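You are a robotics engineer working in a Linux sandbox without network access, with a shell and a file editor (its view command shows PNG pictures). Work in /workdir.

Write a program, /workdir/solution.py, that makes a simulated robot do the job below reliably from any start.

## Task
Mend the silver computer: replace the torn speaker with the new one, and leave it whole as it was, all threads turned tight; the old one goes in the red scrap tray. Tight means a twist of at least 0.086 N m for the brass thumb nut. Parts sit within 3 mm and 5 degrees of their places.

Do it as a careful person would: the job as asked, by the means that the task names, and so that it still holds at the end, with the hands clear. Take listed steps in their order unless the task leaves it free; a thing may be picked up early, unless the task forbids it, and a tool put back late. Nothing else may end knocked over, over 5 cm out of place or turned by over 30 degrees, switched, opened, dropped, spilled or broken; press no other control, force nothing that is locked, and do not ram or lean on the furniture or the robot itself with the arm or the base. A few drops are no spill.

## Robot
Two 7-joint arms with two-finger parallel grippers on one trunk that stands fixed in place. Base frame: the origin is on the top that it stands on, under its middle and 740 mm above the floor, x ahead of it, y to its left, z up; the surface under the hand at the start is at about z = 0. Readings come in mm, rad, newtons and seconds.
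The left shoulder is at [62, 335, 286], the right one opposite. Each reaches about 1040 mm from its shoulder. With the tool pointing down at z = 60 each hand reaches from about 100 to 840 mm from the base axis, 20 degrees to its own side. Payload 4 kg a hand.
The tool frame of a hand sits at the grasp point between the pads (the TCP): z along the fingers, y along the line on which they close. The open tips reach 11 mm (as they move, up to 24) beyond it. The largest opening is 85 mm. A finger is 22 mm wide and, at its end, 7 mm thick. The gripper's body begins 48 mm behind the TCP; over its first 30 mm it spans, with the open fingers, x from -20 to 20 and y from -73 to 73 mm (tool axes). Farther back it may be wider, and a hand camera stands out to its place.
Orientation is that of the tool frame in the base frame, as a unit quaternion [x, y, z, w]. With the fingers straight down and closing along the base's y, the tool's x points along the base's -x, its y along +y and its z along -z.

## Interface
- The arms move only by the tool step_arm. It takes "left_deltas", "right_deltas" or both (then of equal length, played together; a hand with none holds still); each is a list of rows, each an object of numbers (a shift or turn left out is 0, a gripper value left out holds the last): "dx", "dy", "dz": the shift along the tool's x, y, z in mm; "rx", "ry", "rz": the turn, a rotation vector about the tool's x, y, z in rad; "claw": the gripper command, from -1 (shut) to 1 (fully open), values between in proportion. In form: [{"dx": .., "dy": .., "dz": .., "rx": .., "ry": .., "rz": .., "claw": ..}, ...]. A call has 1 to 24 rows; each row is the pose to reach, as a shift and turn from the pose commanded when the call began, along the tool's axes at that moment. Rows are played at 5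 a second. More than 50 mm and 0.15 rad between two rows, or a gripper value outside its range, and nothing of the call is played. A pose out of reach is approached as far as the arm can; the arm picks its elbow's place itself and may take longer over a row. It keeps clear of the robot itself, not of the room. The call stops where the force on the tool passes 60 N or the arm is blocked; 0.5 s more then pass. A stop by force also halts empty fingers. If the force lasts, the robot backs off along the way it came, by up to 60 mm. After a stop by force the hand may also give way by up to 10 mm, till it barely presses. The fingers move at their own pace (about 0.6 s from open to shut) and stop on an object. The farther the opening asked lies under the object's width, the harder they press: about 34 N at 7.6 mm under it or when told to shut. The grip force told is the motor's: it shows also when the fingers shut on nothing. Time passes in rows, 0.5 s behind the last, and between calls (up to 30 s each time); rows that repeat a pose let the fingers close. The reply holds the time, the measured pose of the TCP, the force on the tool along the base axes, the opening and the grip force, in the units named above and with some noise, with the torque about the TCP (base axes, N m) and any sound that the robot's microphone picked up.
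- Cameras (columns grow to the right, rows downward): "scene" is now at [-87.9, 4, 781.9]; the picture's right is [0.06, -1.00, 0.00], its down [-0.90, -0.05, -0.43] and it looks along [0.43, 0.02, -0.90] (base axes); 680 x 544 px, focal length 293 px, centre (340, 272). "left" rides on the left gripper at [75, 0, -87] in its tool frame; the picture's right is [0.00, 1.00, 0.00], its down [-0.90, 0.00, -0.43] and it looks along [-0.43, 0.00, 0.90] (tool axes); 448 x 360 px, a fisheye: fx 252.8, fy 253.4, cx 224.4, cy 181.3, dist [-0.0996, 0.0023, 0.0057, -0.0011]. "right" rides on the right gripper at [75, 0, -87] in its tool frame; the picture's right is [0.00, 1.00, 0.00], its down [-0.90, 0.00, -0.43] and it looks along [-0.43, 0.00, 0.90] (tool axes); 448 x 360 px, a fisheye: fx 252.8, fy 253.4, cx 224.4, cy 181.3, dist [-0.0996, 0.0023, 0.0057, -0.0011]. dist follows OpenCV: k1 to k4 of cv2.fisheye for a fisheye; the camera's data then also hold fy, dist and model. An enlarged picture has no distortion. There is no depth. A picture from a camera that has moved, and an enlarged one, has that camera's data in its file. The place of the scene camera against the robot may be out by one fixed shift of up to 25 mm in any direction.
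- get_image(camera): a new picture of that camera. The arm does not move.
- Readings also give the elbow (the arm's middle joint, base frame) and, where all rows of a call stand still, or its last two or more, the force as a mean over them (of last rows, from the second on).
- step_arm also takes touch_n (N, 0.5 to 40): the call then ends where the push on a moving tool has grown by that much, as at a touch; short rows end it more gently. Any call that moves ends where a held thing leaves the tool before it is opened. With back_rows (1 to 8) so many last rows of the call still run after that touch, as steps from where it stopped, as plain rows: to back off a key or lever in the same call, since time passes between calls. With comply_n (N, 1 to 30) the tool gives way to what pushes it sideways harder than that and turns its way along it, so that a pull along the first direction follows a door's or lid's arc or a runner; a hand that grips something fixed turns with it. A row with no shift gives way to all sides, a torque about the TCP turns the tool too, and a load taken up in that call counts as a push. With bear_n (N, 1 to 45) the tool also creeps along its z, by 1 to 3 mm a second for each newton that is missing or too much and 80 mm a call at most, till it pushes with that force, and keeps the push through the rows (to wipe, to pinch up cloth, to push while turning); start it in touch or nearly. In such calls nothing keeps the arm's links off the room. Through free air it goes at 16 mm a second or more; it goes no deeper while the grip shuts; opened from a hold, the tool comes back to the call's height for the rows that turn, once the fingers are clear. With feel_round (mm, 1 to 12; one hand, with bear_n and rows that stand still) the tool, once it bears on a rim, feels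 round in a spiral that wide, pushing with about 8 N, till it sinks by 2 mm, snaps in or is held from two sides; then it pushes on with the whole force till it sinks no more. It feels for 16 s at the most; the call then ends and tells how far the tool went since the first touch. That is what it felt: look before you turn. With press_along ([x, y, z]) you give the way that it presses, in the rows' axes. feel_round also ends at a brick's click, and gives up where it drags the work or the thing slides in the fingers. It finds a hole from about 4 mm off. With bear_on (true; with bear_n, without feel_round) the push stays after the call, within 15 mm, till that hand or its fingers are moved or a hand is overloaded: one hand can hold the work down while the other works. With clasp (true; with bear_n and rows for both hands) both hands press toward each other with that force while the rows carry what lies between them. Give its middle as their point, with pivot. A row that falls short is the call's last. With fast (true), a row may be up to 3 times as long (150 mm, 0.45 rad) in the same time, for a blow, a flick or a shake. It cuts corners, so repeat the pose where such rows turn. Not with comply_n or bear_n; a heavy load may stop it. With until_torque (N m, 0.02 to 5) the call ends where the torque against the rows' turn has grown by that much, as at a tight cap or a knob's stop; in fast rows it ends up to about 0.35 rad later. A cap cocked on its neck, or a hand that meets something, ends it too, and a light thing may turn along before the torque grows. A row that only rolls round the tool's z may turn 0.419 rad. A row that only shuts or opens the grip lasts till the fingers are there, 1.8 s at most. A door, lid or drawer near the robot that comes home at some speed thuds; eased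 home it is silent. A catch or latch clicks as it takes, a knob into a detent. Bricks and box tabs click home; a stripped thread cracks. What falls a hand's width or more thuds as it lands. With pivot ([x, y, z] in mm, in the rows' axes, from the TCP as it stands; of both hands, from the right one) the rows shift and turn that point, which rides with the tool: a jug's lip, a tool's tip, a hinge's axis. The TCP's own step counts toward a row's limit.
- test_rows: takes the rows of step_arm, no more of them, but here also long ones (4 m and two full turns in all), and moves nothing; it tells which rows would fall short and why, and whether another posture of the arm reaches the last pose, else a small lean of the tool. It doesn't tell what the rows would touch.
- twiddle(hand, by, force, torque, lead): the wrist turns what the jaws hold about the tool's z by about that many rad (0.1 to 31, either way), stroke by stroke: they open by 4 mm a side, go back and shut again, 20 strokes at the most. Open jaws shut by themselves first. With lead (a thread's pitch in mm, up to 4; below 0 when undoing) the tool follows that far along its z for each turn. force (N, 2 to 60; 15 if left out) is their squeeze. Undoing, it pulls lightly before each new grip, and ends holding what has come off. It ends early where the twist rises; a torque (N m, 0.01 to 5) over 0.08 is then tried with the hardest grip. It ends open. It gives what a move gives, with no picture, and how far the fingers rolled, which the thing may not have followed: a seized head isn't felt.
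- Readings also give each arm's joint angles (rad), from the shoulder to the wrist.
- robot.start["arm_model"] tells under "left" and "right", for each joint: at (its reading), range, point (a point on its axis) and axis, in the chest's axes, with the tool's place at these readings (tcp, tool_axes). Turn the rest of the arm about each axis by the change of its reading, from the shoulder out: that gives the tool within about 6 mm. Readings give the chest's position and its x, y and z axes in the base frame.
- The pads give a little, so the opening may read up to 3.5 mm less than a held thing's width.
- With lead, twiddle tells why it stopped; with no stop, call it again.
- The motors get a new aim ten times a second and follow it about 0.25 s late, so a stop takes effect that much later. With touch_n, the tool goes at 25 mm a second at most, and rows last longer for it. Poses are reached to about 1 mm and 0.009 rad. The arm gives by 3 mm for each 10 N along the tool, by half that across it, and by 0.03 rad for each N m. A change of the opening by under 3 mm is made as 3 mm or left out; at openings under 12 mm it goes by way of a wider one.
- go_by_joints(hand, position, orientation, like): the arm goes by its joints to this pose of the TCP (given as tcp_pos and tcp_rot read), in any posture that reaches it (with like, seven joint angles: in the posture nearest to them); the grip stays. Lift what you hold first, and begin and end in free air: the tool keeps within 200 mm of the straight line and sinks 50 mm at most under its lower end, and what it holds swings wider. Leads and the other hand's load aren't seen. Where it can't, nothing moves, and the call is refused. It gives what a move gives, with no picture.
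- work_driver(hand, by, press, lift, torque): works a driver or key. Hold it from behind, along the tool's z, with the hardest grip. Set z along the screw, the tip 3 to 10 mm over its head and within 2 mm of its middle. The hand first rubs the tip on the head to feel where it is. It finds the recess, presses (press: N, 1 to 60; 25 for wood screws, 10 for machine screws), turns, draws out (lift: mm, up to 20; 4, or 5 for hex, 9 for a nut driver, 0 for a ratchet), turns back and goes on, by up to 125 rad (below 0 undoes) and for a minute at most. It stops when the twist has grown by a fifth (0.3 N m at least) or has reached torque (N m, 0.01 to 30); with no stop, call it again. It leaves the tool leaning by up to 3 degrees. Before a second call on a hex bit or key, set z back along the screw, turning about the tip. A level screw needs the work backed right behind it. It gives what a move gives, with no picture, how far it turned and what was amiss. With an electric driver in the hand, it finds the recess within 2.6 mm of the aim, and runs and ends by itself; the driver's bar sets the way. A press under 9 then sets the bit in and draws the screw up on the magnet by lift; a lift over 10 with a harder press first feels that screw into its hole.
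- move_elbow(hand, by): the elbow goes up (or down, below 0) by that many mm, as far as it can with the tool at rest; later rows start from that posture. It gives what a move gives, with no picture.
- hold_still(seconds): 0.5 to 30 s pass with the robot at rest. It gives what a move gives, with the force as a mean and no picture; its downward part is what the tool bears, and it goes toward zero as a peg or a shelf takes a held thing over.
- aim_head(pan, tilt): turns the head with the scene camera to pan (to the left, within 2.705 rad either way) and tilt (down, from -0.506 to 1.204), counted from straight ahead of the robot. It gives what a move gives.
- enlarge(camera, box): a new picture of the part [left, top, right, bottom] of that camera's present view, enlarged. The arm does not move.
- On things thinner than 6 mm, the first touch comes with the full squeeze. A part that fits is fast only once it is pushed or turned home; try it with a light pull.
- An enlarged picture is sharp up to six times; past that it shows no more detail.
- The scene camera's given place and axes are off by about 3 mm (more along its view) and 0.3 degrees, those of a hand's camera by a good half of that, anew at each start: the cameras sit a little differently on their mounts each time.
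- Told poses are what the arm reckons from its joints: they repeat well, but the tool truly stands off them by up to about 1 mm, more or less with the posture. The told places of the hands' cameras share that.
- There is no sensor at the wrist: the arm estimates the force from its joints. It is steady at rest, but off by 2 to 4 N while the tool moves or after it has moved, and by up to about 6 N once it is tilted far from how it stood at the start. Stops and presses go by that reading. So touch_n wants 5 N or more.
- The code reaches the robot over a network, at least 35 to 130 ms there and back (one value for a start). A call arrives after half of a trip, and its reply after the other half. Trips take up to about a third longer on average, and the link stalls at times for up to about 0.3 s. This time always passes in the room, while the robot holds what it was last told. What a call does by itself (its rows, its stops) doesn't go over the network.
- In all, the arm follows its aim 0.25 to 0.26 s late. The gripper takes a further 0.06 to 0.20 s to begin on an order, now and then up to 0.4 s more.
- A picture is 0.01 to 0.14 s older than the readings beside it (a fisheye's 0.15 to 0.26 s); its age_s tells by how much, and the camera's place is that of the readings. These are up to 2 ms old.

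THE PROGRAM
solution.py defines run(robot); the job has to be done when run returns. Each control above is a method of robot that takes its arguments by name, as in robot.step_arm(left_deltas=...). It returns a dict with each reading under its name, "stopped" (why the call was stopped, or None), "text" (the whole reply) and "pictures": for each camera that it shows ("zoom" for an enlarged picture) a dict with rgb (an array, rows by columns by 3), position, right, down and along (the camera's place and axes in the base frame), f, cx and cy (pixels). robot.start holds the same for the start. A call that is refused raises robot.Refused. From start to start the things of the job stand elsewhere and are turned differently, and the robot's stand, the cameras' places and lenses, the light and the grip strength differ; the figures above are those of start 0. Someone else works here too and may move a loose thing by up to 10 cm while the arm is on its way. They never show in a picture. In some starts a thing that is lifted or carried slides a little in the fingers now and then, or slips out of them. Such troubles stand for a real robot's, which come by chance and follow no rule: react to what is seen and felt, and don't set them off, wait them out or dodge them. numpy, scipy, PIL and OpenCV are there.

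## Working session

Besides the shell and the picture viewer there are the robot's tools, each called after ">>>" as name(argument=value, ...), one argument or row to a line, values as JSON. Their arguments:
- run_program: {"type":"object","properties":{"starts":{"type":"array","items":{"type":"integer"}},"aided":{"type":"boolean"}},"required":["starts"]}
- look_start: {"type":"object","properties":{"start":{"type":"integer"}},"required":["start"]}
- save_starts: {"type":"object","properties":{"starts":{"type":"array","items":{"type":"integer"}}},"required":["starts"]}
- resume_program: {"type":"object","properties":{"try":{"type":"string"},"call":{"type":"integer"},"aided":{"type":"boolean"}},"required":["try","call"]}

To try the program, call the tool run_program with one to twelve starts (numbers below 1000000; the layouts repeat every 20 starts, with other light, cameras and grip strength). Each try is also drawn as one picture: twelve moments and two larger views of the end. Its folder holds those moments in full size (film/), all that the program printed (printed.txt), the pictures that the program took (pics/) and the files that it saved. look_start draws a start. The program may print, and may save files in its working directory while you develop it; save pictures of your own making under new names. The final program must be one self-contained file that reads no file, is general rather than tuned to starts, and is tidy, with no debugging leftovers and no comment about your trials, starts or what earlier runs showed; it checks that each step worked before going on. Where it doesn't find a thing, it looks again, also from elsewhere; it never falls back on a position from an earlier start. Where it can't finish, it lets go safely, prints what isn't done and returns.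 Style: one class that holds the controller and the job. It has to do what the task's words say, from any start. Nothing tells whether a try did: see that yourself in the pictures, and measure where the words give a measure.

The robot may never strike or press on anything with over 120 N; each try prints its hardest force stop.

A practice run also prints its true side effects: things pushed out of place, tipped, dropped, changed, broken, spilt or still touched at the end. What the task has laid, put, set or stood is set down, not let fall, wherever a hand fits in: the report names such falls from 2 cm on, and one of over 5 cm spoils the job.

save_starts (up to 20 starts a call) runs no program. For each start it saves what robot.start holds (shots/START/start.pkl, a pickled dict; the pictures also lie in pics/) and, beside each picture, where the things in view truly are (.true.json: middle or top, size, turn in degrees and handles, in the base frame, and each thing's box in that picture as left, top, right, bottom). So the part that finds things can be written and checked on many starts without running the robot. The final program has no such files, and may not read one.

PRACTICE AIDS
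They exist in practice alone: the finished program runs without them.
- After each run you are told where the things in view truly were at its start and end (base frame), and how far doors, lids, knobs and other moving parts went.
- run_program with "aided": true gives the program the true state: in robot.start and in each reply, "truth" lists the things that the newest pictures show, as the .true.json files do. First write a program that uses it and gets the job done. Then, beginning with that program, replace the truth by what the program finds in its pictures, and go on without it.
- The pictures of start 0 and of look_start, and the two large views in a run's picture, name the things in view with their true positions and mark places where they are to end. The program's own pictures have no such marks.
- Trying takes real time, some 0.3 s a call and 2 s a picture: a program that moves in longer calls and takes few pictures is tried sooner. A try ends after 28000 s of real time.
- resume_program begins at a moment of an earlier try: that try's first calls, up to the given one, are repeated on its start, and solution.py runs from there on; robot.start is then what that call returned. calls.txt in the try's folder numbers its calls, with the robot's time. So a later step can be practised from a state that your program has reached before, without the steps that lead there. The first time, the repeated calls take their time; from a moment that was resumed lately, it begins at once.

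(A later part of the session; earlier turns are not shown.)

```bash
cd /workdir; cat src/a_head.py src/b_geo.py src/c_things.py src/d_vis.py; cat dev/dbg.py; cat dev/build.sh
```

```text
"""Replaces the torn speaker of the silver computer with the new one.

Every thing is known by its edges and is found by fitting them to the pictures of a hand camera.
Lengths are in mm, poses are 4 x 4 matrices in the base frame, and turns are in degrees unless
they go to the robot.
"""
from types import SimpleNamespace

import cv2
import numpy as np
from scipy.spatial.transform import Rotation

# ---------------------------------------------------------------- poses


def frame(x=0.0, y=0.0, z=0.0, yaw=0.0):
    """The pose of a level thing."""
    return rigid((x, y, z), (0, 0, np.radians(yaw)))


def rigid(shift, turn=(0, 0, 0)):
    """The pose made of a shift and a rotation vector."""
    pose = np.eye(4)
    pose[:3, :3] = Rotation.from_rotvec(turn).as_matrix()
    pose[:3, 3] = shift
    return pose


def turn_of(pose):
    return Rotation.from_matrix(pose[:3, :3]).as_rotvec()


def yaw_of(pose):
    """The turn about the vertical; the y axis tells it for a level thing and for the tool alike."""
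    return np.degrees(np.arctan2(-pose[0, 1], pose[1, 1]))


def tilt_of(pose):
    return np.degrees(np.arccos(min(1.0, abs(pose[2, 2]))))


def wrap(angle, period=360.0):
    return (angle + period / 2) % period - period / 2


def carry(pose, points):
    return np.asarray(points, float) @ pose[:3, :3].T + pose[:3, 3]


def raised(pose, by):
    return frame(z=by) @ pose


def at_height(pose, z):
    return raised(pose, z - pose[2, 3])


def levelled(pose, z):
    return frame(pose[0, 3], pose[1, 3], z, yaw_of(pose))


def apart(a, b):
    """The level distance between two poses."""
    return np.linalg.norm(a[:2, 3] - b[:2, 3])


def unit(vectors):
    return vectors / np.linalg.norm(vectors, axis=-1, keepdims=True)


def tip(opening):
    """How far the fingertips reach beyond the TCP: they swing outward on links as they shut."""
    return np.sqrt(57.15 ** 2 - (opening / 2 - 5) ** 2) - 32.6


inv = np.linalg.inv
DOWN = np.diag([-1.0, 1.0, -1.0, 1.0])

# ---------------------------------------------------------------- shapes
# A shape is an array of edge samples: x, y, top, foot, the outward normal's x and y, and shade.
# Each sample is a bit of an upright wall. What outlines it is its foot while it faces the camera
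# and its top while it faces away; a mark on a flat face has both at one height.

DARK, LIGHT, EITHER = 1, -1, 0


def wall(x0, y0, x1, y1, top, foot, shade=EITHER, pitch=2.0):
    """A straight edge with the thing on its left."""
    start, run = np.array([x0, y0], float), np.array([x1 - x0, y1 - y0], float)
    count = max(1, round(np.linalg.norm(run) / pitch))
    normal = unit(np.array([run[1], -run[0]]))
    return np.array([[*(start + run * (i + 0.5) / count), top, foot, *normal, shade] for i in range(count)])


def ring(x, y, radius, top, foot, shade=EITHER, pitch=1.5, arc=(0, 360)):
    """A round edge; a hole has a radius below zero."""
    count = max(3, round(abs(radius) * np.radians(arc[1] - arc[0]) / pitch))
    angles = np.radians(arc[0] + (arc[1] - arc[0]) * (np.arange(count) + 0.5) / count)
    return np.array([[x + abs(radius) * c, y + abs(radius) * s, top, foot, np.sign(radius) * c, np.sign(radius) * s,
                      shade] for c, s in zip(np.cos(angles), np.sin(angles))])


def block(x0, y0, x1, y1, top, foot, shade=EITHER, corner=1.0, pitch=2.0):
    """The four sides of a box, without its corners."""
    return np.vstack([wall(*ends, top, foot, shade, pitch) for ends in (
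        (x0 + corner, y0, x1 - corner, y0), (x1, y0 + corner, x1, y1 - corner),
        (x1 - corner, y1, x0 + corner, y1), (x0, y1 - corner, x0, y0 + corner))])


def shifted(shape, by):
    return shape + [by[0], by[1], by[2], by[2], 0, 0, 0]


def corners_of(shape):
    return np.vstack([shape[:, :3], shape[:, [0, 1, 3]]])


# ---------------------------------------------------------------- the things
# The computer's frame lies on the bench under the middle between its two studs, with x toward its
# main board. A part's frame lies under its middle, with the computer's axes when it is in its seat.


def edges(*walls, shade=EITHER):
    return np.vstack([wall(*row, shade) for row in walls])


CASE = np.vstack([
    edges((62, 94, 62, 14, 14.4, 14.4), (62, 10, 62, -76, 17.5, 14.2), (61.9, -83, 61.9, -109, 14.7, 14.7),
          (-53, 87, 50, 86.9, 24, 14.3), (53.5, 91, 53.5, 130, 23.5, 14.9), shade=DARK),
    edges((-61.7, 130, -61.8, -109, 24.3, 8.5), (-48, -121.5, 55, -121.5, 24.9, 8),
          (-15.1, -36.4, -15.1, -67.4, 18.9, 18.4), (45, -67.4, 45, -36.4, 18.9, 13.6)),
    edges((37, 44.9, 51, 44.9, 25.5, 25.5), (51, 60.9, 37, 60.9, 25.5, 25.5), (52, 46, 52, 60, 25.5, 25.5),
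          shade=LIGHT),
    ring(-48, 0, 4, 24.8, 24.8, LIGHT), ring(48, 0, 4, 24.8, 24.8, LIGHT)])
SPEAKER = shifted(np.vstack([
    edges((28.1, 77.6, 20.7, 74.3, 24.7, 17), (20.5, 70.7, 23, 60.7, 24.7, 18.1), (23.3, 57.6, 25.4, 20.6, 24.8, 18.1),
          (21.7, 16.2, -24.2, 20.1, 24.8, 17.2), (-34.5, 9.6, -34.5, -3.4, 25.2, 16.7),
          (-24.3, -18, -9.2, -20, 23.7, 21.1), (-4.8, -24.4, -5, -87.4, 24, 19.8), (-2.3, -106.7, 17.7, -109.5, 24, 22),
          (21.9, -92.4, 22.8, -76.4, 24.1, 21.3), (24.9, -72.3, 34.8, -73.4, 23.9, 21.3),
          (37.6, -70.4, 37.6, -50.4, 24, 20), (34.4, -7.4, 34.5, 5.6, 25.1, 17.5), (33.9, 14.6, 32.4, 40.6, 25.2, 19.5),
          (32, 43.6, 29.9, 74.6, 25.4, 19.1), shade=DARK),
    ring(14.1, -41.3, 15.2, 24.9, 24.9, LIGHT, 3), ring(14.1, -41.3, 11.6, 24.9, 24.9, DARK, 3),
    block(-30.2, 7.9, -2.2, 17, 25.4, 25.4, LIGHT)]), (-1.7, 16, -15))
SLOTS = 9.3 * np.arange(8) - 32.55
GUARD = np.vstack([block(-28.4, -40.85, 28.4, 40.85, 11.5, 9.3, corner=3)]
                  + [wall(-17 * side, y + 3.45 * side, 17 * side, y + 3.45 * side, 11.5, 9.3, pitch=5)
                     for y in SLOTS for side in (-1, 1)])
LINK = block(-15.8, -7.9, 15.8, 7.9, 8.2, 0, pitch=1.5)
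NUT = np.vstack([ring(0, 0, 7.55, 9, 0), ring(0, 0, 7.5, 9, 9), ring(0, 0, -2.3, 9, 9)])
BRACKET = np.vstack([piece for side in (-1, 1) for piece in (
    wall(24 * side, -6.4 * side, 40 * side, -6.4 * side, 2.4, 1.5),
    wall(40 * side, 6.4 * side, 24 * side, 6.4 * side, 2.4, 1.5),
    wall(20 * side, 6.25 * side, -20 * side, 6.25 * side, 8.2, 1.5),
    ring(48 * side, 0, 6.9, 2.9, 0.1, arc=(-30 - 90 * side, 210 - 90 * side)), ring(48 * side, 0, -2.5, 2.9, 2.9))])
TRAY = block(-54.2, -114.2, 54.2, 114.2, 19.5, 0, LIGHT, corner=10, pitch=4)

# A tint is a direction in the logarithms of red, green and blue, with the spots that show it.
RED, GREEN, BRASS = (1, -0.5, -0.5), (-0.5, 1, -0.5), (0, 1, -1)
LABEL = [(x, y, 10.4) for x in (-28, -18, -8) for y in (26, 31)]


def make_thing(name, shape, height, spin=180, tint=None, spots=None, **facts):
    """Height is that of its frame where it first lies, spin half the turn after which it looks the same."""
    return SimpleNamespace(name=name, shape=shape, height=height, spin=spin, tint=tint, spots=spots,
                           pose=None, sighting=None, **facts)


def make_part(name, shape, seat, grip, width, opening, park, proud=1.5, seated=True, **looks):
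    """Grip is x, y, the fingertips' height and the tool's turn in the part's frame.

    Park is where it waits, in the computer's frame. Proud is how far above its seat it may come to
    rest before it is pushed or turned home.
    """
    x, y, tips, yaw = grip
    return make_thing(name, shape, BOARD, seat=frame(*seat), grip=frame(x, y, tips + tip(width), yaw) @ DOWN,
                      width=width, opening=opening, park=frame(*park), proud=proud, seated=seated, held=None,
                      taken=None, **looks)


def make_speaker(name, tint, seated):
    return make_part(name, SPEAKER, (1.7, -16, 15), (14.1, -43, 6.5, -90.5), 43, 53, (440, -480), seated=seated,
                     tint=tint, spots=LABEL)


def make_nut(name, x, park):
    return make_part(name, NUT, (x, 0, 28), (0, 0, 1.7, -90), 14.5, 24, park, proud=5.9, spin=0, tint=BRASS,
                     spots=[(5 * c, 5 * s, 9) for c, s in ((1, 0), (0, 1), (-1, 0), (0, -1))])


BOARD = 8.0
PITCH = 0.7
TIGHT = 0.14

# ---------------------------------------------------------------- seeing
# A slack tells how far a fit may leave the pose it began at, along and about the thing's own axes.

LYING = (4, 4, 0.3, 0.002, 0.002, 0.06)
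LEFT = (2, 2, 1.0, 0.02, 0.02, 0.04)
LOOSE = (5, 5, 2.0, 0.02, 0.02, 0.08)


def camera_of(picture):
    """The told pose of a picture's camera."""
    pose = np.eye(4)
    axes = np.column_stack([picture['right'], picture['down'], picture['along']])
    pose[:3, :3] = Rotation.from_matrix(axes).as_matrix()
    pose[:3, 3] = picture['position']
    return pose


def make_view(picture, camera, tool=None, opening=None):
    """A picture with its camera's pose; where the fingers are in it, it is marked as hidden."""
    pixels = cv2.GaussianBlur(picture['rgb'].astype(np.float32), (0, 0), 0.7)
    view = SimpleNamespace(picture=picture, pixels=pixels, camera=camera, tool=tool,
                           hidden=np.zeros(pixels.shape[:2], np.uint8))
    if tool is not None:
        end, half = tip(opening), opening / 2
        for side in (-1, 1):
            pad = [(11, half - 0.3, end), (11, half + 7.5, end), (11, half - 0.3, end - 38), (11, half + 12, end - 12),
                   (11, half + 16, end - 38)]
            links = [(17, half + 3, end - 42), (14, half + 18, end - 33), (14, 70, -52), (20, min(half + 3, 13), -70)]
            for limb in (pad, links):
                hide(view, carry(tool, [(x * front, y * side, z) for x, y, z in limb for front in (-1, 1)]))
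        hide(view, carry(tool, [(x, y, z) for x in (-20, 20) for y in (-40, 40) for z in (-48, -70)]))
    return view


def in_tint(view, tint):
    """The same view, in which only what has a tint is bright."""
    pixels = np.clip(np.log(view.pixels + 20) @ np.float32(tint), 0.15, 0.55) * 400
    return SimpleNamespace(**{**vars(view), 'pixels': np.dstack([pixels] * 3)})


def hide(view, points):
    """Marks what lies behind the convex body around these points as hidden."""
    between = np.linspace(0, 1, 4)[:, None, None, None]
    sparse = points[::max(1, len(points) // 12)]
    points = np.vstack([points, (between * sparse[:, None] + (1 - between) * sparse[None]).reshape(-1, 3)])
    outline = cv2.convexHull(np.round(np.clip(project(view, points), -5000, 5000)).astype(np.int32))
    cv2.fillConvexPoly(view.hidden, outline, 1)


def project(view, points):
    """The columns and rows at which points of the base frame show."""
    local = (np.asarray(points, float) - view.camera[:3, 3]) @ view.camera[:3, :3]
    lens, across = view.picture, np.hypot(local[..., 0], local[..., 1]) + 1e-9
    if 'dist' in lens:
        angle = np.minimum(np.arctan2(across, local[..., 2]), 1.7)
        scale = angle * np.polyval([*lens['dist'][::-1], 1], angle ** 2) / across
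    else:
        scale = 1 / np.maximum(local[..., 2], 1.0)
    focal = [lens['f'], lens.get('fy', lens['f'])]
    return local[..., :2] * scale[..., None] * focal + [lens['cx'] - 0.5, lens['cy'] - 0.5]


def sample(view, points, pixels=None):
    """The colours at a two-dimensional array of points, and whether each point can be seen."""
    places = project(view, points).astype(np.float32)
    colours = cv2.remap(view.pixels if pixels is None else pixels, places, None, cv2.INTER_LINEAR,
                        borderMode=cv2.BORDER_REPLICATE)
    return colours, cv2.remap(view.hidden, places, None, cv2.INTER_NEAREST, borderValue=1) == 0


def pixel_size(view, point):
    """The width in mm that a pixel covers at a point."""
    step = project(view, point + view.camera[:3, 0]) - project(view, point)
    return 1 / np.maximum(np.linalg.norm(step, axis=-1), 1e-3)


def outline_of(view, shape, pose):
    """The points of a shape that outline it for this camera, and their normals."""
    normals = np.column_stack([shape[:, 4:6], np.zeros(len(shape))]) @ pose[:3, :3].T
    tops, feet = carry(pose, shape[:, :3]), carry(pose, shape[:, [0, 1, 3]])
    facing = np.sum((view.camera[:3, 3] - tops) * normals, axis=1) > 0
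    return np.where(facing[:, None], feet, tops), normals


def edge_directions(view, centre, z, half, step):
    """A level map of the edges around a centre: twice their normal's angle, as a complex number."""
    fine = step / 2
    line = np.arange(-2 * half, 2 * half + 1) * fine
    x, y = np.meshgrid(centre[0] + line, centre[1] + line, indexing='ij')
    blur = 0.5 * fine / pixel_size(view, np.array([centre[0], centre[1], z]))
    pixels = cv2.GaussianBlur(view.pixels, (0, 0), min(blur, 6)) if blur > 0.7 else view.pixels
    colours, seen = sample(view, np.dstack([x, y, np.full_like(x, z)]), pixels)
    colours = np.log(colours + 25)
    slope = (cv2.Sobel(colours, -1, 0, 1) + 1j * cv2.Sobel(colours, -1, 1, 0)) / 8
    square = slope ** 2 * cv2.erode(seen.astype(np.uint8), np.ones((3, 3)))[..., None]
    real, imag, power = (cv2.GaussianBlur(part.sum(axis=2), (0, 0), 1.0)[::2, ::2]
                         for part in (square.real, square.imag, np.abs(square)))
    return (real + 1j * imag) / (power + 0.003)


def tint_at(view, tint, points):
    """How strongly a two-dimensional array of points shows a tint; unseen points count as not at all."""
    colours, seen = sample(view, points)
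    return np.log(colours + 20) @ tint * seen


def has_tint(view, thing, pose):
    return thing.tint is None or np.percentile(tint_at(view, thing.tint, carry(pose, thing.spots)[None]), 70) > 0.15


def search(view, thing, around, reach, turn, step, count):
    """The poses within a reach and a turn of a given one at which a thing matches the picture best."""
    shape = thing.shape[::max(1, len(thing.shape) // 110)]
    centre = around[:3, 3]
    radii = np.hypot(shape[:, 0], shape[:, 1])
    span = int(np.ceil(reach / step))
    half, width = span + int(radii.max() / step) + 12, 2 * span + 1
    turns = int(np.ceil(np.radians(turn) * np.sqrt(np.mean(radii ** 2)) / step))
    maps, best, best_yaw = {}, np.full((width, width), -1.0), np.zeros((width, width))
    if thing.tint is not None:
        line = np.arange(-half, half + 1) * step
        level = np.dstack(np.broadcast_arrays(line[:, None], line, thing.spots[0][2])) + centre
        tinted = np.clip(cv2.dilate(tint_at(view, thing.tint, level), np.ones((3, 3))) / 0.2, 0.3, 1)
    for yaw in np.linspace(-turn, turn, 2 * turns + 1):
        points, normals = outline_of(view, shape, around @ frame(yaw=yaw))
        cells = np.round((points[:, :2] - centre[:2]) / step).astype(int) + half - span
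        phases = (unit(normals[:, :2]) @ [1, -1j]).astype(np.complex64) ** 2
        total = np.zeros((width, width), np.complex64)
        for (i, j), layer, phase in zip(cells, np.round(points[:, 2] / (2 * step)), phases):
            if layer not in maps:
                maps[layer] = edge_directions(view, centre, 2 * step * layer, half, step)
            total += phase * maps[layer][i:i + width, j:j + width]
        if thing.tint is not None:
            cells = np.round((carry(around @ frame(yaw=yaw), thing.spots) - centre)[:, :2] / step).astype(int)
            total *= np.mean([tinted[i:i + width, j:j + width] for i, j in cells + half - span], axis=0)
        better = total.real / len(shape) > best
        best[better], best_yaw[better] = total.real[better] / len(shape), yaw
    peaks = np.argwhere(best >= cv2.dilate(best, np.ones((5, 5))))
    peaks = sorted(peaks, key=lambda cell: -best[tuple(cell)])[:count]
    return [frame(*((cell - span) * step)) @ around @ frame(yaw=best_yaw[tuple(cell)]) for cell in peaks]


def measure(view, shape, pose, reach):
    """For each sample in sight: how far across the line of sight the picture's edge lies from it."""
    points, normals = outline_of(view, shape, pose)
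    tangents = np.cross(pose[:3, 2], normals)
    across = unit(np.cross(points - view.camera[:3, 3], tangents))
    across *= np.sign(np.sum(across * normals, axis=1))[:, None]
    sizes = pixel_size(view, points)
    in_sight = sample(view, points[None])[1][0]
    step = max(0.06, 0.5 * np.median(sizes[in_sight])) if in_sight.any() else 1.0
    half = max(3, int(np.ceil(reach / step)))
    offsets = np.arange(-half - 3, half + 4) * step
    lines = points[:, None] + offsets[:, None] * across[:, None]
    colours = sum(sample(view, lines + along * step * tangents[:, None])[0] for along in (-3, 0, 3)) / 3
    slope = colours[:, 4:] - colours[:, :-4]
    strength = np.linalg.norm(slope, axis=2)
    left, middle, right = strength[:, :-2], strength[:, 1:-1], strength[:, 2:]
    contrast = middle / (colours[:, 3:-3].mean(axis=2) + 30)
    right_way = slope[:, 1:-1].sum(axis=2) * shape[:, 6:7] >= 0
    peak = (middle >= left) & (middle > right) & (contrast > 0.06) & right_way
    merit = peak * contrast / (contrast + 0.25) * np.exp(-(offsets[3:-3] / (half * step)) ** 2)
    pick = np.arange(len(shape)), merit.argmax(axis=1)
    curve = np.minimum(left[pick] - 2 * middle[pick] + right[pick], -1e-6)
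    gap = offsets[3:-3][pick[1]] + step * np.clip((left[pick] - right[pick]) / (2 * curve), -0.5, 0.5)
    return SimpleNamespace(points=points, across=across, gap=gap, in_sight=in_sight,
                           found=in_sight & (merit[pick] > 0), noise=0.1 + 0.35 * sizes)


def motion_terms(edges, pose):
    """How the gaps that were found close with a shift and a turn along the axes of a pose."""
    across = edges.across[edges.found] @ pose[:3, :3]
    arms = (edges.points[edges.found] - pose[:3, 3]) @ pose[:3, :3]
    return np.hstack([across, np.cross(arms, across)])


def solve(terms, gaps, noise, drift, slack, reach):
    """The robust least-squares step; drift is how far the unknowns have left what was expected."""
    step, prior = np.zeros(terms.shape[1]), 1 / np.asarray(slack, float) ** 2
    for width in (reach, reach / 2, reach / 4, reach / 4):
        weights = min(1, 40 / max(1, len(gaps))) / noise ** 2 / (1 + ((gaps - terms @ step) / (noise + width)) ** 2) ** 2
        step = np.linalg.solve(terms.T * weights @ terms + np.diag(prior), terms.T * weights @ gaps - prior * drift)
    return step


def joined(measured, name):
    return np.concatenate([getattr(edges, name)[edges.found] for edges in measured])


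def refine(views, shape, pose, slack, reach=1.6):
    """Fits a shape to the pictures, within a slack along and about each of its own axes.

    Gives the pose, the share of the shape that is in sight, and the share of that which matches.
    """
    drift = np.zeros(6)
    for width in (reach, reach, reach / 2, 0.6, 0.5):
        measured = [measure(view, shape, pose, width) for view in views]
        terms = np.vstack([motion_terms(edges, pose) for edges in measured])
        step = solve(terms, joined(measured, 'gap'), joined(measured, 'noise'), drift, slack, width)
        pose, drift = pose @ rigid(step[:3], step[3:]), drift + step
    close = np.abs(joined(measured, 'gap') - terms @ step) < 0.1 + 1.5 * joined(measured, 'noise')
    in_sight = [edges.in_sight.sum() for edges in measured]
    return SimpleNamespace(pose=pose, seen=max(in_sight) / len(shape), match=close.sum() / max(1, sum(in_sight)))




# ======== development only
import pickle, time, traceback
def fmt(p): return 'None' if p is None else f'({p[0,3]:.1f},{p[1,3]:.1f},{p[2,3]:.1f} y{yaw_of(p):.1f} t{tilt_of(p):.1f})'
NAMES={'torn speaker':'torn speaker','new speaker':'new speaker','bracket':'speaker bracket','near thumb nut':'brass thumb nut','far thumb nut':'brass thumb nut','guard':'green speaker guard','link':'white speaker link','computer':'silver computer','scrap tray':'red scrap tray'}
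class Debug(SpeakerRepair):
    def __init__(s, robot):
        s.f=open('log.txt','w'); s.n=0; s.t0=time.time(); s.views=[]; s.truth=[]; s.sounds=[]
        super().__init__(robot)
    def log(s,*a): print(f"{s.n:4d} {s.readings['time_s']:6.1f}",*a,file=s.f,flush=True)
    def call(s,control,**kw):
        s.n+=1
        if s.n>1500 or time.time()-s.t0>LIMIT: raise SystemError('budget used up')
        r=super().call(control,**kw)
        if control=='get_image': s.truth=r.get('truth') or []
        e=[l[:110] for l in r['text'].split('\n') if not l.startswith(('left_','right_','left joints','right joints','chest','head','time','truth'))]
        if control!='get_image':
            o={k:(len(v) if k.endswith('deltas') else v) for k,v in kw.items()}
            s.log('   ',control[:5],' '.join(f'{k[:7]}={v}' for k,v in o.items()),fmt(s.tool),'F',s.readings[s.hand+'_contact_force'],'o',s.opening,*([s.readings['left_joint angles']] if s.hand=='left' else []),'|'.join(e).replace('the force on the tool changed by as much as was asked; the commanded pose','TOUCH'))
        return r
    def true(s,thing,pose):
        c=[t for t in s.truth if t['name']==NAMES.get(thing.name) and 'centre' in t]
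        if not c or pose is None: return ''
        t=min(c,key=lambda t:np.hypot(*(np.array(t['centre'][:2])-pose[:2,3])))
        q=frame(*t['centre'][:2],t['foot_top_z'][0],t['yaw']+90)
        if thing is s.computer: q=q@frame(-58,-59,-8)
        h=t['size'][2]/2*(thing is not s.computer)
        d=carry(pose,[0,0,h])-q[:3,3]; d[2]=pose[2,3]-q[2,3]
        return f"TRUE {fmt(q)} tilt {t['tilt']} ERR {d[0]:.1f} {d[1]:.1f} {d[2]:.1f} {wrap(yaw_of(pose)-yaw_of(q),2*thing.spin or 1e-3):.1f}"
    def look(s):
        s.vn=len(s.views); s.views.append(None); return super().look()
    def keep(s,view,kind,thing,before,fit,**more):
        if s.views[s.vn] is None:
            s.views[s.vn]=1
            pickle.dump(dict(picture=view.picture,camera=view.camera,tool=view.tool,opening=s.opening,truth=s.truth),open(f'v{s.vn:03d}.pkl','wb'))
        with open('fits.pkl','ab') as f: pickle.dump(dict(n=s.vn,kind=kind,name=thing.name,before=before,fit=fit and vars(fit),seated=[p.name for p in s.parts if p.seated],load=s.load and (s.load.name,s.load.held),**more),f)
        p=fit.pose if fit else before
        s.log(f'v{s.vn} {kind} {thing.name}', (f'{fmt(fit.pose)} seen {fit.seen:.2f} match {fit.match:.2f}' if fit else 'NOT FOUND'), s.true(thing,p))
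    def spot(s,thing,view,*a):
        b=thing.pose; fit=super().spot(thing,view,*a); s.keep(view,'spot',thing,b,fit); return fit
    def sight(s,thing,view):
        b=thing.pose; fit=super().sight(thing,view); s.keep(view,'sight',thing,b,fit); return fit
    def measure_load(s,view):
        b=view.tool@s.load.held; fit=super().measure_load(view); s.keep(view,'load',s.load,b,fit)
        d=s.load.held@s.load.grip; s.log('      in hand',np.round(d[:3,3],1),np.round(np.degrees(turn_of(d)),1)); return fit
    def lower(s,goal,*a,**k):
        g=super().lower(goal,*a,**k); s.log(f'  lower gap {g:.1f} off {np.round(s.tool[:2,3]-goal[:2,3],1)}'); return g
    def attempt(s,step,*a):
        s.log('=====',step.__name__,*[x.name for x in a],f'real {time.time()-s.t0:.0f}')
        if STOP and (step.__name__,*[x.name for x in a])==STOP: raise SystemExit
        def wrapped(*b):
            try: step(*b)
            except Exception as e: s.log('!!!!!',repr(e)[:200]); raise
        return super().attempt(wrapped,*a)
    def fetch_new(s): s.fetch(s.new,s.new.grip); s.hover(s.bench,frame(60,-250,8))
    def let_go(s):
        if STOP=='handy' and s.load: s.lower(at_height(s.aim,36)); s.load=None; s.grip(55)
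        super().let_go()
def run(robot):
    d=Debug(robot)
    try:
        if STOP=='handy':
            d.attempt(d.survey); d.attempt(d.make_handy,d.new); d.attempt(d.fetch_new); d.let_go()
        else: d.run()
    except SystemExit: pass
    print('calls',d.n,'real',round(time.time()-d.t0))
#!/bin/bash
# build.sh [dev [limit [stop]]]
cd /workdir
cat src/a_head.py src/b_geo.py src/c_things.py src/d_vis.py src/e_job.py > solution.py
if [ "$1" = dev ]; then cat dev/dbg.py >> solution.py; echo "LIMIT=${2:-3000}; STOP=${3:-None}" >> solution.py; fi
python3 -m pyflakes solution.py 2>/dev/null; python3 -c "import ast;ast.parse(open('solution.py').read())"; wc -l solution.py
```

```bash
cd /workdir; sed 's/TRUE ([^)]*)/TRUE/' runs/018_start1/log.txt | cut -c1-200 | head -90
```

```text
   0    0.0 ===== survey real 0
   1    1.9     move_ hand=left by=100 (379.6,260.1,349.9 y-0.0 t0.1) F [0.0, 0.3, -0.1] o 85.2 [1.95, -0.202, 1.539, 1.71, 0.204, 1.438, 2.702] left hand out of reach, approached as far as the arm ca
   2    6.9     step_ left_de=22 (399.7,540.0,349.9 y150.1 t0.2) F [-0.5, -0.1, 0.0] o 85.2 [1.847, -0.286, 2.213, 1.503, 0.23, 1.47, 0.883] 
   3    7.7     step_ left_de=1 (399.7,539.9,349.8 y150.0 t0.2) F [-0.5, -0.1, 0.0] o 85.2 [1.847, -0.288, 2.211, 1.504, 0.23, 1.47, 0.885] 
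   4   11.3     step_ right_d=15 (259.9,90.1,170.4 y-90.0 t0.3) F [1.2, -1.7, 0.0] o 85.2 
   5   11.3 v0 sight new speaker NOT FOUND 
   5   11.3 v0 sight scrap tray NOT FOUND 
   5   11.3 v0 sight computer (199.8,131.0,0.2 y-0.2 t0.0) seen 0.99 match 0.86 TRUE tilt 0 ERR -1.2 1.0 0.2 -0.2
   6   15.2     step_ right_d=11 (289.7,-159.8,169.9 y-90.0 t0.2) F [0.8, -0.1, -0.2] o 85.2 
   7   15.2 v1 sight new speaker (172.0,-144.9,7.6 y-110.3 t0.3) seen 1.00 match 0.86 TRUE tilt 0 ERR -1.0 1.2 -0.4 -0.3
   7   15.2 v1 sight scrap tray (384.2,-140.1,10.0 y-0.1 t0.8) seen 0.93 match 1.00 TRUE tilt 0 ERR -1.9 0.9 2.0 -0.1
   8   19.4     step_ right_d=15 (219.6,130.9,84.9 y-0.0 t0.3) F [1.0, -2.6, -1.3] o 85.2 
   9   19.4 v2 spot computer (201.4,129.3,0.5 y-0.2 t0.0) seen 0.95 match 0.80 TRUE tilt 0 ERR 0.4 -0.7 0.5 -0.2
  10   24.5     step_ right_d=22 (186.6,129.6,85.5 y-158.7 t0.2) F [1.3, 0.1, -0.3] o 85.2 
  11   26.1     step_ right_d=5 (181.5,129.9,85.7 y179.8 t0.2) F [1.1, -0.7, 0.5] o 85.2 
  12   26.1 v3 spot computer (201.1,132.8,0.4 y-0.2 t0.1) seen 0.96 match 0.86 TRUE tilt 0 ERR 0.1 2.8 0.4 -0.2
  12   26.1 ===== make_handy new speaker real 19
  13   28.3     step_ right_d=4 (181.8,129.2,130.1 y179.8 t0.3) F [1.3, -0.7, -1.8] o 85.2 
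  14   32.9     step_ right_d=20 (520.0,-279.9,220.8 y-89.9 t0.0) F [0.3, -0.9, 0.9] o 85.2 
  15   34.5     move_ hand=left by=100 (399.7,539.9,350.0 y150.0 t0.2) F [-1.6, 1.7, -1.0] o 85.2 [2.129, -0.225, 2.625, 1.496, 0.113, 1.452, 1.018] left hand out of reach, approached as far as the ar
  16   39.7     step_ left_de=22 (177.6,-17.1,124.4 y157.4 t0.3) F [-0.5, 0.0, -3.0] o 57.2 [2.03, 0.62, 1.154, 2.072, -0.73, 0.929, -0.073] 
  17   41.7     step_ left_de=7 (127.8,-143.4,73.1 y159.3 t0.4) F [0.4, 0.9, -0.8] o 57.2 [1.913, 0.787, 0.782, 1.744, -0.691, 0.899, -0.468] 
  18   41.7 v4 spot new speaker (171.4,-147.8,11.4 y-110.4 t0.6) seen 1.00 match 0.56 TRUE tilt 0 ERR -1.6 -1.7 3.4 -0.4
  19   43.3     step_ left_de=3 (127.2,-146.5,73.5 y159.3 t0.6) F [0.0, 0.6, -0.8] o 57.2 [1.904, 0.789, 0.777, 1.733, -0.695, 0.909, -0.466] 
  20   44.9     step_ left_de=5 touch_n=8 (126.5,-145.9,52.0 y159.4 t0.5) F [1.1, -0.5, 0.2] o 57.2 [1.887, 0.822, 0.744, 1.747, -0.724, 0.862, -0.445] 
  21   47.1     step_ left_de=8 touch_n=6 (126.9,-146.2,41.0 y159.2 t0.6) F [0.1, -1.6, 0.0] o 57.2 [1.848, 0.826, 0.679, 1.751, -0.698, 0.817, -0.466] 
  21   47.1   lower gap 0.7 off [ 0.5 -0.4]
  22   48.3     step_ left_de=1 (126.9,-146.2,41.0 y159.2 t0.6) F [0.0, -1.6, 0.2] o 0.0 [1.848, 0.826, 0.679, 1.751, -0.698, 0.817, -0.466] 
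  22   48.3 !!!!! RuntimeError('the fingers did not close on the new speaker')
  23   49.3     step_ left_de=1 (126.9,-146.3,41.1 y159.2 t0.6) F [0.0, -1.6, 0.1] o 10.0 [1.848, 0.826, 0.679, 1.751, -0.698, 0.817, -0.466] 
  24   51.3     step_ left_de=7 touch_n=15 (126.9,-146.7,73.4 y159.2 t0.6) F [-0.1, -1.6, 0.2] o 10.0 [1.869, 0.77, 0.714, 1.731, -0.644, 0.881, -0.51] 
  25   52.9     step_ left_de=3 (127.0,-146.0,73.3 y158.8 t0.5) F [0.4, -1.5, -0.5] o 57.6 [1.869, 0.77, 0.712, 1.733, -0.641, 0.88, -0.504] 
  26   52.9 v5 spot new speaker (172.1,-149.0,11.4 y-107.9 t0.6) seen 0.93 match 0.91 TRUE tilt 0 ERR -1.8 -2.0 3.4 -0.9
  27   54.2     step_ left_de=3 (127.4,-149.2,73.4 y161.6 t0.6) F [-0.1, -0.7, 0.7] o 57.6 [1.873, 0.777, 0.723, 1.721, -0.649, 0.89, -0.548] 
  28   55.8     step_ left_de=5 touch_n=8 (127.3,-149.3,52.8 y161.6 t0.5) F [-0.1, -0.9, -0.8] o 57.6 [1.855, 0.81, 0.693, 1.733, -0.677, 0.845, -0.529] 
  29   58.2     step_ left_de=9 touch_n=6 (127.5,-148.8,39.9 y161.6 t0.6) F [-1.9, -0.5, 0.7] o 57.6 [1.843, 0.829, 0.674, 1.742, -0.693, 0.815, -0.515] 
  29   58.2   lower gap -0.4 off [0.4 0.2]
  30   59.6     step_ left_de=1 (127.4,-148.9,40.0 y161.6 t0.6) F [-2.6, -0.3, 0.2] o 0.0 [1.845, 0.829, 0.674, 1.742, -0.693, 0.815, -0.515] 
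  30   59.6 !!!!! RuntimeError('the fingers did not close on the new speaker')
  31   60.7     step_ left_de=1 (127.5,-148.8,40.0 y161.6 t0.6) F [-2.6, -0.2, 0.3] o 10.0 [1.845, 0.829, 0.674, 1.742, -0.693, 0.817, -0.515] 
  32   62.7     step_ left_de=7 touch_n=15 (127.2,-149.0,73.4 y161.6 t0.6) F [-0.1, 0.1, -0.4] o 10.0 [1.874, 0.777, 0.726, 1.724, -0.654, 0.89, -0.545] 
  33   64.5     step_ left_de=3 (127.2,-148.8,73.2 y161.6 t0.6) F [-0.1, 0.1, -0.5] o 57.6 [1.874, 0.777, 0.726, 1.724, -0.653, 0.89, -0.545] 
  34   64.5 v6 spot new speaker NOT FOUND TRUE tilt 0 ERR -0.8 -3.0 3.4 -23.9
  35   67.7     step_ left_de=12 (171.8,-149.1,169.8 y89.8 t0.1) F [1.1, 1.0, -1.5] o 85.2 [1.628, 0.583, 0.461, 1.569, -0.286, 1.058, 0.482] 
  36   67.7 v7 sight new speaker (170.7,-147.3,10.6 y-84.6 t0.6) seen 1.00 match 0.81 TRUE tilt 0 ERR -2.3 -1.2 2.6 -0.6
  36   67.7 !!!!! RuntimeError('the new speaker was not where it had been')
  37   68.9     step_ left_de=1 (171.9,-149.1,169.7 y89.8 t0.1) F [1.1, 1.1, -1.5] o 85.2 [1.628, 0.583, 0.463, 1.569, -0.286, 1.058, 0.482] 
  38   72.5     step_ left_de=15 (130.0,-165.1,72.3 y-175.0 t0.3) F [0.4, -0.2, 1.0] o 57.2 [1.881, 0.82, 0.764, 1.658, -0.682, 0.946, -0.948] 
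  39   72.5 v8 spot new speaker (172.3,-148.7,14.0 y-84.3 t1.5) seen 1.00 match 0.64 TRUE tilt 0 ERR -0.8 -2.7 6.0 -0.3
  40   74.2     step_ left_de=4 touch_n=8 (130.4,-166.6,54.1 y-175.0 t1.3) F [-0.2, 0.1, 0.8] o 57.2 [1.861, 0.831, 0.695, 1.677, -0.649, 0.859, -0.984] 
  41   76.6     step_ left_de=9 touch_n=6 (130.8,-166.7,41.8 y-175.1 t1.3) F [-0.4, -1.0, -0.3] o 57.2 [1.85, 0.85, 0.677, 1.682, -0.663, 0.833, -0.974] 
  41   76.6   lower gap -0.1 off [ 0.5 -0. ]
  42   77.8     step_ left_de=1 (130.8,-166.8,42.0 y-174.6 t1.4) F [-0.7, -1.4, -0.4] o 0.0 [1.852, 0.852, 0.679, 1.682, -0.665, 0.834, -0.979] 
  42   77.8 !!!!! RuntimeError('the fingers did not close on the new speaker')
  43   78.8     step_ left_de=1 (130.7,-166.9,42.0 y-174.6 t1.4) F [-0.8, -1.6, -0.3] o 10.0 [1.852, 0.85, 0.679, 1.682, -0.665, 0.834, -0.979] 
  44   80.8     step_ left_de=7 touch_n=15 (130.1,-166.8,73.1 y-174.6 t1.4) F [-0.5, -0.2, 0.2] o 10.0 [1.871, 0.799, 0.71, 1.665, -0.618, 0.895, -1.014] 
  45   82.0     step_ left_de=3 (130.2,-166.9,73.2 y-174.6 t1.4) F [-0.5, -0.3, 0.2] o 57.6 [1.871, 0.799, 0.71, 1.665, -0.618, 0.895, -1.016] 
  46   82.0 v9 spot new speaker (172.4,-148.6,13.7 y-80.3 t1.5) seen 0.93 match 0.87 TRUE tilt 0 ERR -0.7 -2.6 5.7 -0.3
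  47   83.3     step_ left_de=3 (131.9,-169.3,73.0 y-171.1 t1.5) F [-1.0, -1.1, -1.1] o 57.6 [1.874, 0.808, 0.724, 1.655, -0.628, 0.908, -1.068] 
  48   84.7     step_ left_de=4 touch_n=8 (131.8,-169.9,53.7 y-170.6 t1.5) F [0.3, -1.7, -0.5] o 57.6 [1.861, 0.84, 0.702, 1.667, -0.654, 0.866, -1.059] 
  49   87.1     step_ left_de=9 touch_n=6 (132.1,-169.5,41.0 y-170.6 t1.6) F [-1.4, 0.9, 0.2] o 57.6 [1.827, 0.846, 0.641, 1.672, -0.628, 0.82, -1.08] 
  49   87.1   lower gap -0.7 off [ 0.3 -0.1]
  50   88.3     step_ left_de=1 (131.9,-169.5,42.0 y-170.6 t1.5) F [-1.5, 0.5, -0.1] o 0.0 [1.827, 0.843, 0.641, 1.672, -0.627, 0.822, -1.08] 
  50   88.3 !!!!! RuntimeError('the fingers did not close on the new speaker')
  51   89.3     step_ left_de=1 (131.8,-169.5,42.1 y-170.6 t1.5) F [-1.8, 0.4, 0.1] o 10.0 [1.827, 0.843, 0.641, 1.672, -0.627, 0.822, -1.08] 
  52   91.3     step_ left_de=7 touch_n=15 (131.7,-169.3,73.4 y-170.6 t1.5) F [0.9, 1.0, -3.4] o 10.0 [1.845, 0.792, 0.67, 1.655, -0.583, 0.885, -1.114] 
  53   92.5     step_ left_de=3 (131.7,-169.2,72.9 y-171.1 t1.6) F [0.8, 1.0, -2.8] o 57.6 [1.845, 0.792, 0.668, 1.655, -0.581, 0.885, -1.108] 
  54   92.5 v10 spot new speaker (171.9,-148.5,13.5 y-70.0 t1.5) seen 0.93 match 0.86 TRUE tilt 0 ERR -0.2 -2.4 5.5 -1.0
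  55   94.3     step_ left_de=4 (135.4,-176.2,73.0 y-160.7 t1.6) F [-1.3, 0.1, -0.1] o 57.6 [1.857, 0.819, 0.712, 1.625, -0.614, 0.918, -1.267] 
  56   95.7     step_ left_de=4 touch_n=8 (136.1,-175.9,53.0 y-160.7 t1.6) F [1.0, -1.0, 0.7] o 57.6 [1.841, 0.848, 0.688, 1.637, -0.635, 0.874, -1.25] 
  57   97.9     step_ left_de=8 touch_n=6 (135.3,-176.5,41.4 y-160.7 t1.6) F [-0.6, -0.1, 0.9] o 57.6 [1.836, 0.866, 0.672, 1.642, -0.649, 0.852, -1.243] 
  57   97.9   lower gap -0.2 off [-0.3 -0.4]
  58   99.3     step_ left_de=1 (135.2,-176.6,41.8 y-160.7 t1.6) F [-0.6, -0.4, 1.2] o 0.0 [1.836, 0.866, 0.672, 1.642, -0.649, 0.852, -1.243] 
  58   99.3 !!!!! RuntimeError('the fingers did not close on the new speaker')
  59  100.3     step_ left_de=1 (135.2,-176.6,41.8 y-160.7 t1.6) F [-0.5, -0.2, 1.1] o 10.0 [1.836, 0.866, 0.672, 1.642, -0.649, 0.852, -1.243] 
  60  102.3     step_ left_de=7 touch_n=15 (134.7,-175.9,73.4 y-160.7 t1.6) F [-1.4, -0.8, -1.6] o 10.0 [1.864, 0.82, 0.724, 1.627, -0.625, 0.922, -1.258] 
  61  104.1     step_ left_de=3 (135.4,-175.9,73.1 y-160.7 t1.6) F [-1.2, -0.7, -1.7] o 57.6 [1.862, 0.82, 0.723, 1.627, -0.625, 0.922, -1.257] 
  62  104.1 v11 spot new speaker NOT FOUND TRUE tilt 0 ERR 0.8 -3.4 5.5 -12.0
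  63  108.5     step_ left_de=17 (171.8,-148.3,170.1 y90.3 t0.3) F [1.4, -1.0, -0.9] o 85.2 [1.518, 0.56, 0.276, 1.571, -0.166, 1.031, 0.37] 
  64  108.5 v12 sight new speaker (168.9,-146.3,10.8 y-58.5 t0.5) seen 1.00 match 0.87 TRUE tilt 0 ERR -2.1 -1.3 2.8 -0.5
  64  108.5 !!!!! RuntimeError('the new speaker was not where it had been')
  65  109.6     step_ left_de=1 (171.8,-148.3,170.1 y90.3 t0.3) F [1.4, -1.0, -0.9] o 85.2 [1.518, 0.56, 0.276, 1.571, -0.166, 1.031, 0.368] 
  65  109.6 ===== fetch_new real 86
  66  114.0     step_ left_de=19 (140.0,-180.4,72.9 y-149.0 t0.4) F [-0.8, 0.3, -0.4] o 57.2 [1.847, 0.841, 0.745, 1.595, -0.663, 0.967, -1.422] 
  67  114.0 v13 spot new speaker (170.4,-148.0,11.1 y-58.4 t0.6) seen 1.00 match 0.56 TRUE tilt 0 ERR -0.6 -2.9 3.1 -0.4
  68  115.4     step_ left_de=3 (141.0,-182.4,73.0 y-149.0 t0.4) F [-1.7, 0.5, -0.2] o 57.2 [1.843, 0.845, 0.744, 1.587, -0.663, 0.972, -1.422] 
  69  117.0     step_ left_de=5 touch_n=8 (140.8,-182.2,51.8 y-149.0 t0.8) F [-1.0, -1.2, -0.7] o 57.2 [1.829, 0.869, 0.716, 1.613, -0.693, 0.913, -1.398] 
  70  119.2     step_ left_de=8 touch_n=6 (141.5,-182.2,39.8 y-149.0 t0.8) F [-0.3, -0.9, -1.3] o 57.2 [1.82, 0.888, 0.702, 1.618, -0.707, 0.89, -1.388] 
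  70  119.2   lower gap -0.2 off [0.4 0. ]
  71  121.1     step_ left_de=1 (140.7,-182.0,40.6 y-149.0 t0.8) F [-0.8, 0.0, 0.5] o 0.0 [1.822, 0.887, 0.702, 1.618, -0.705, 0.892, -1.389] 
```

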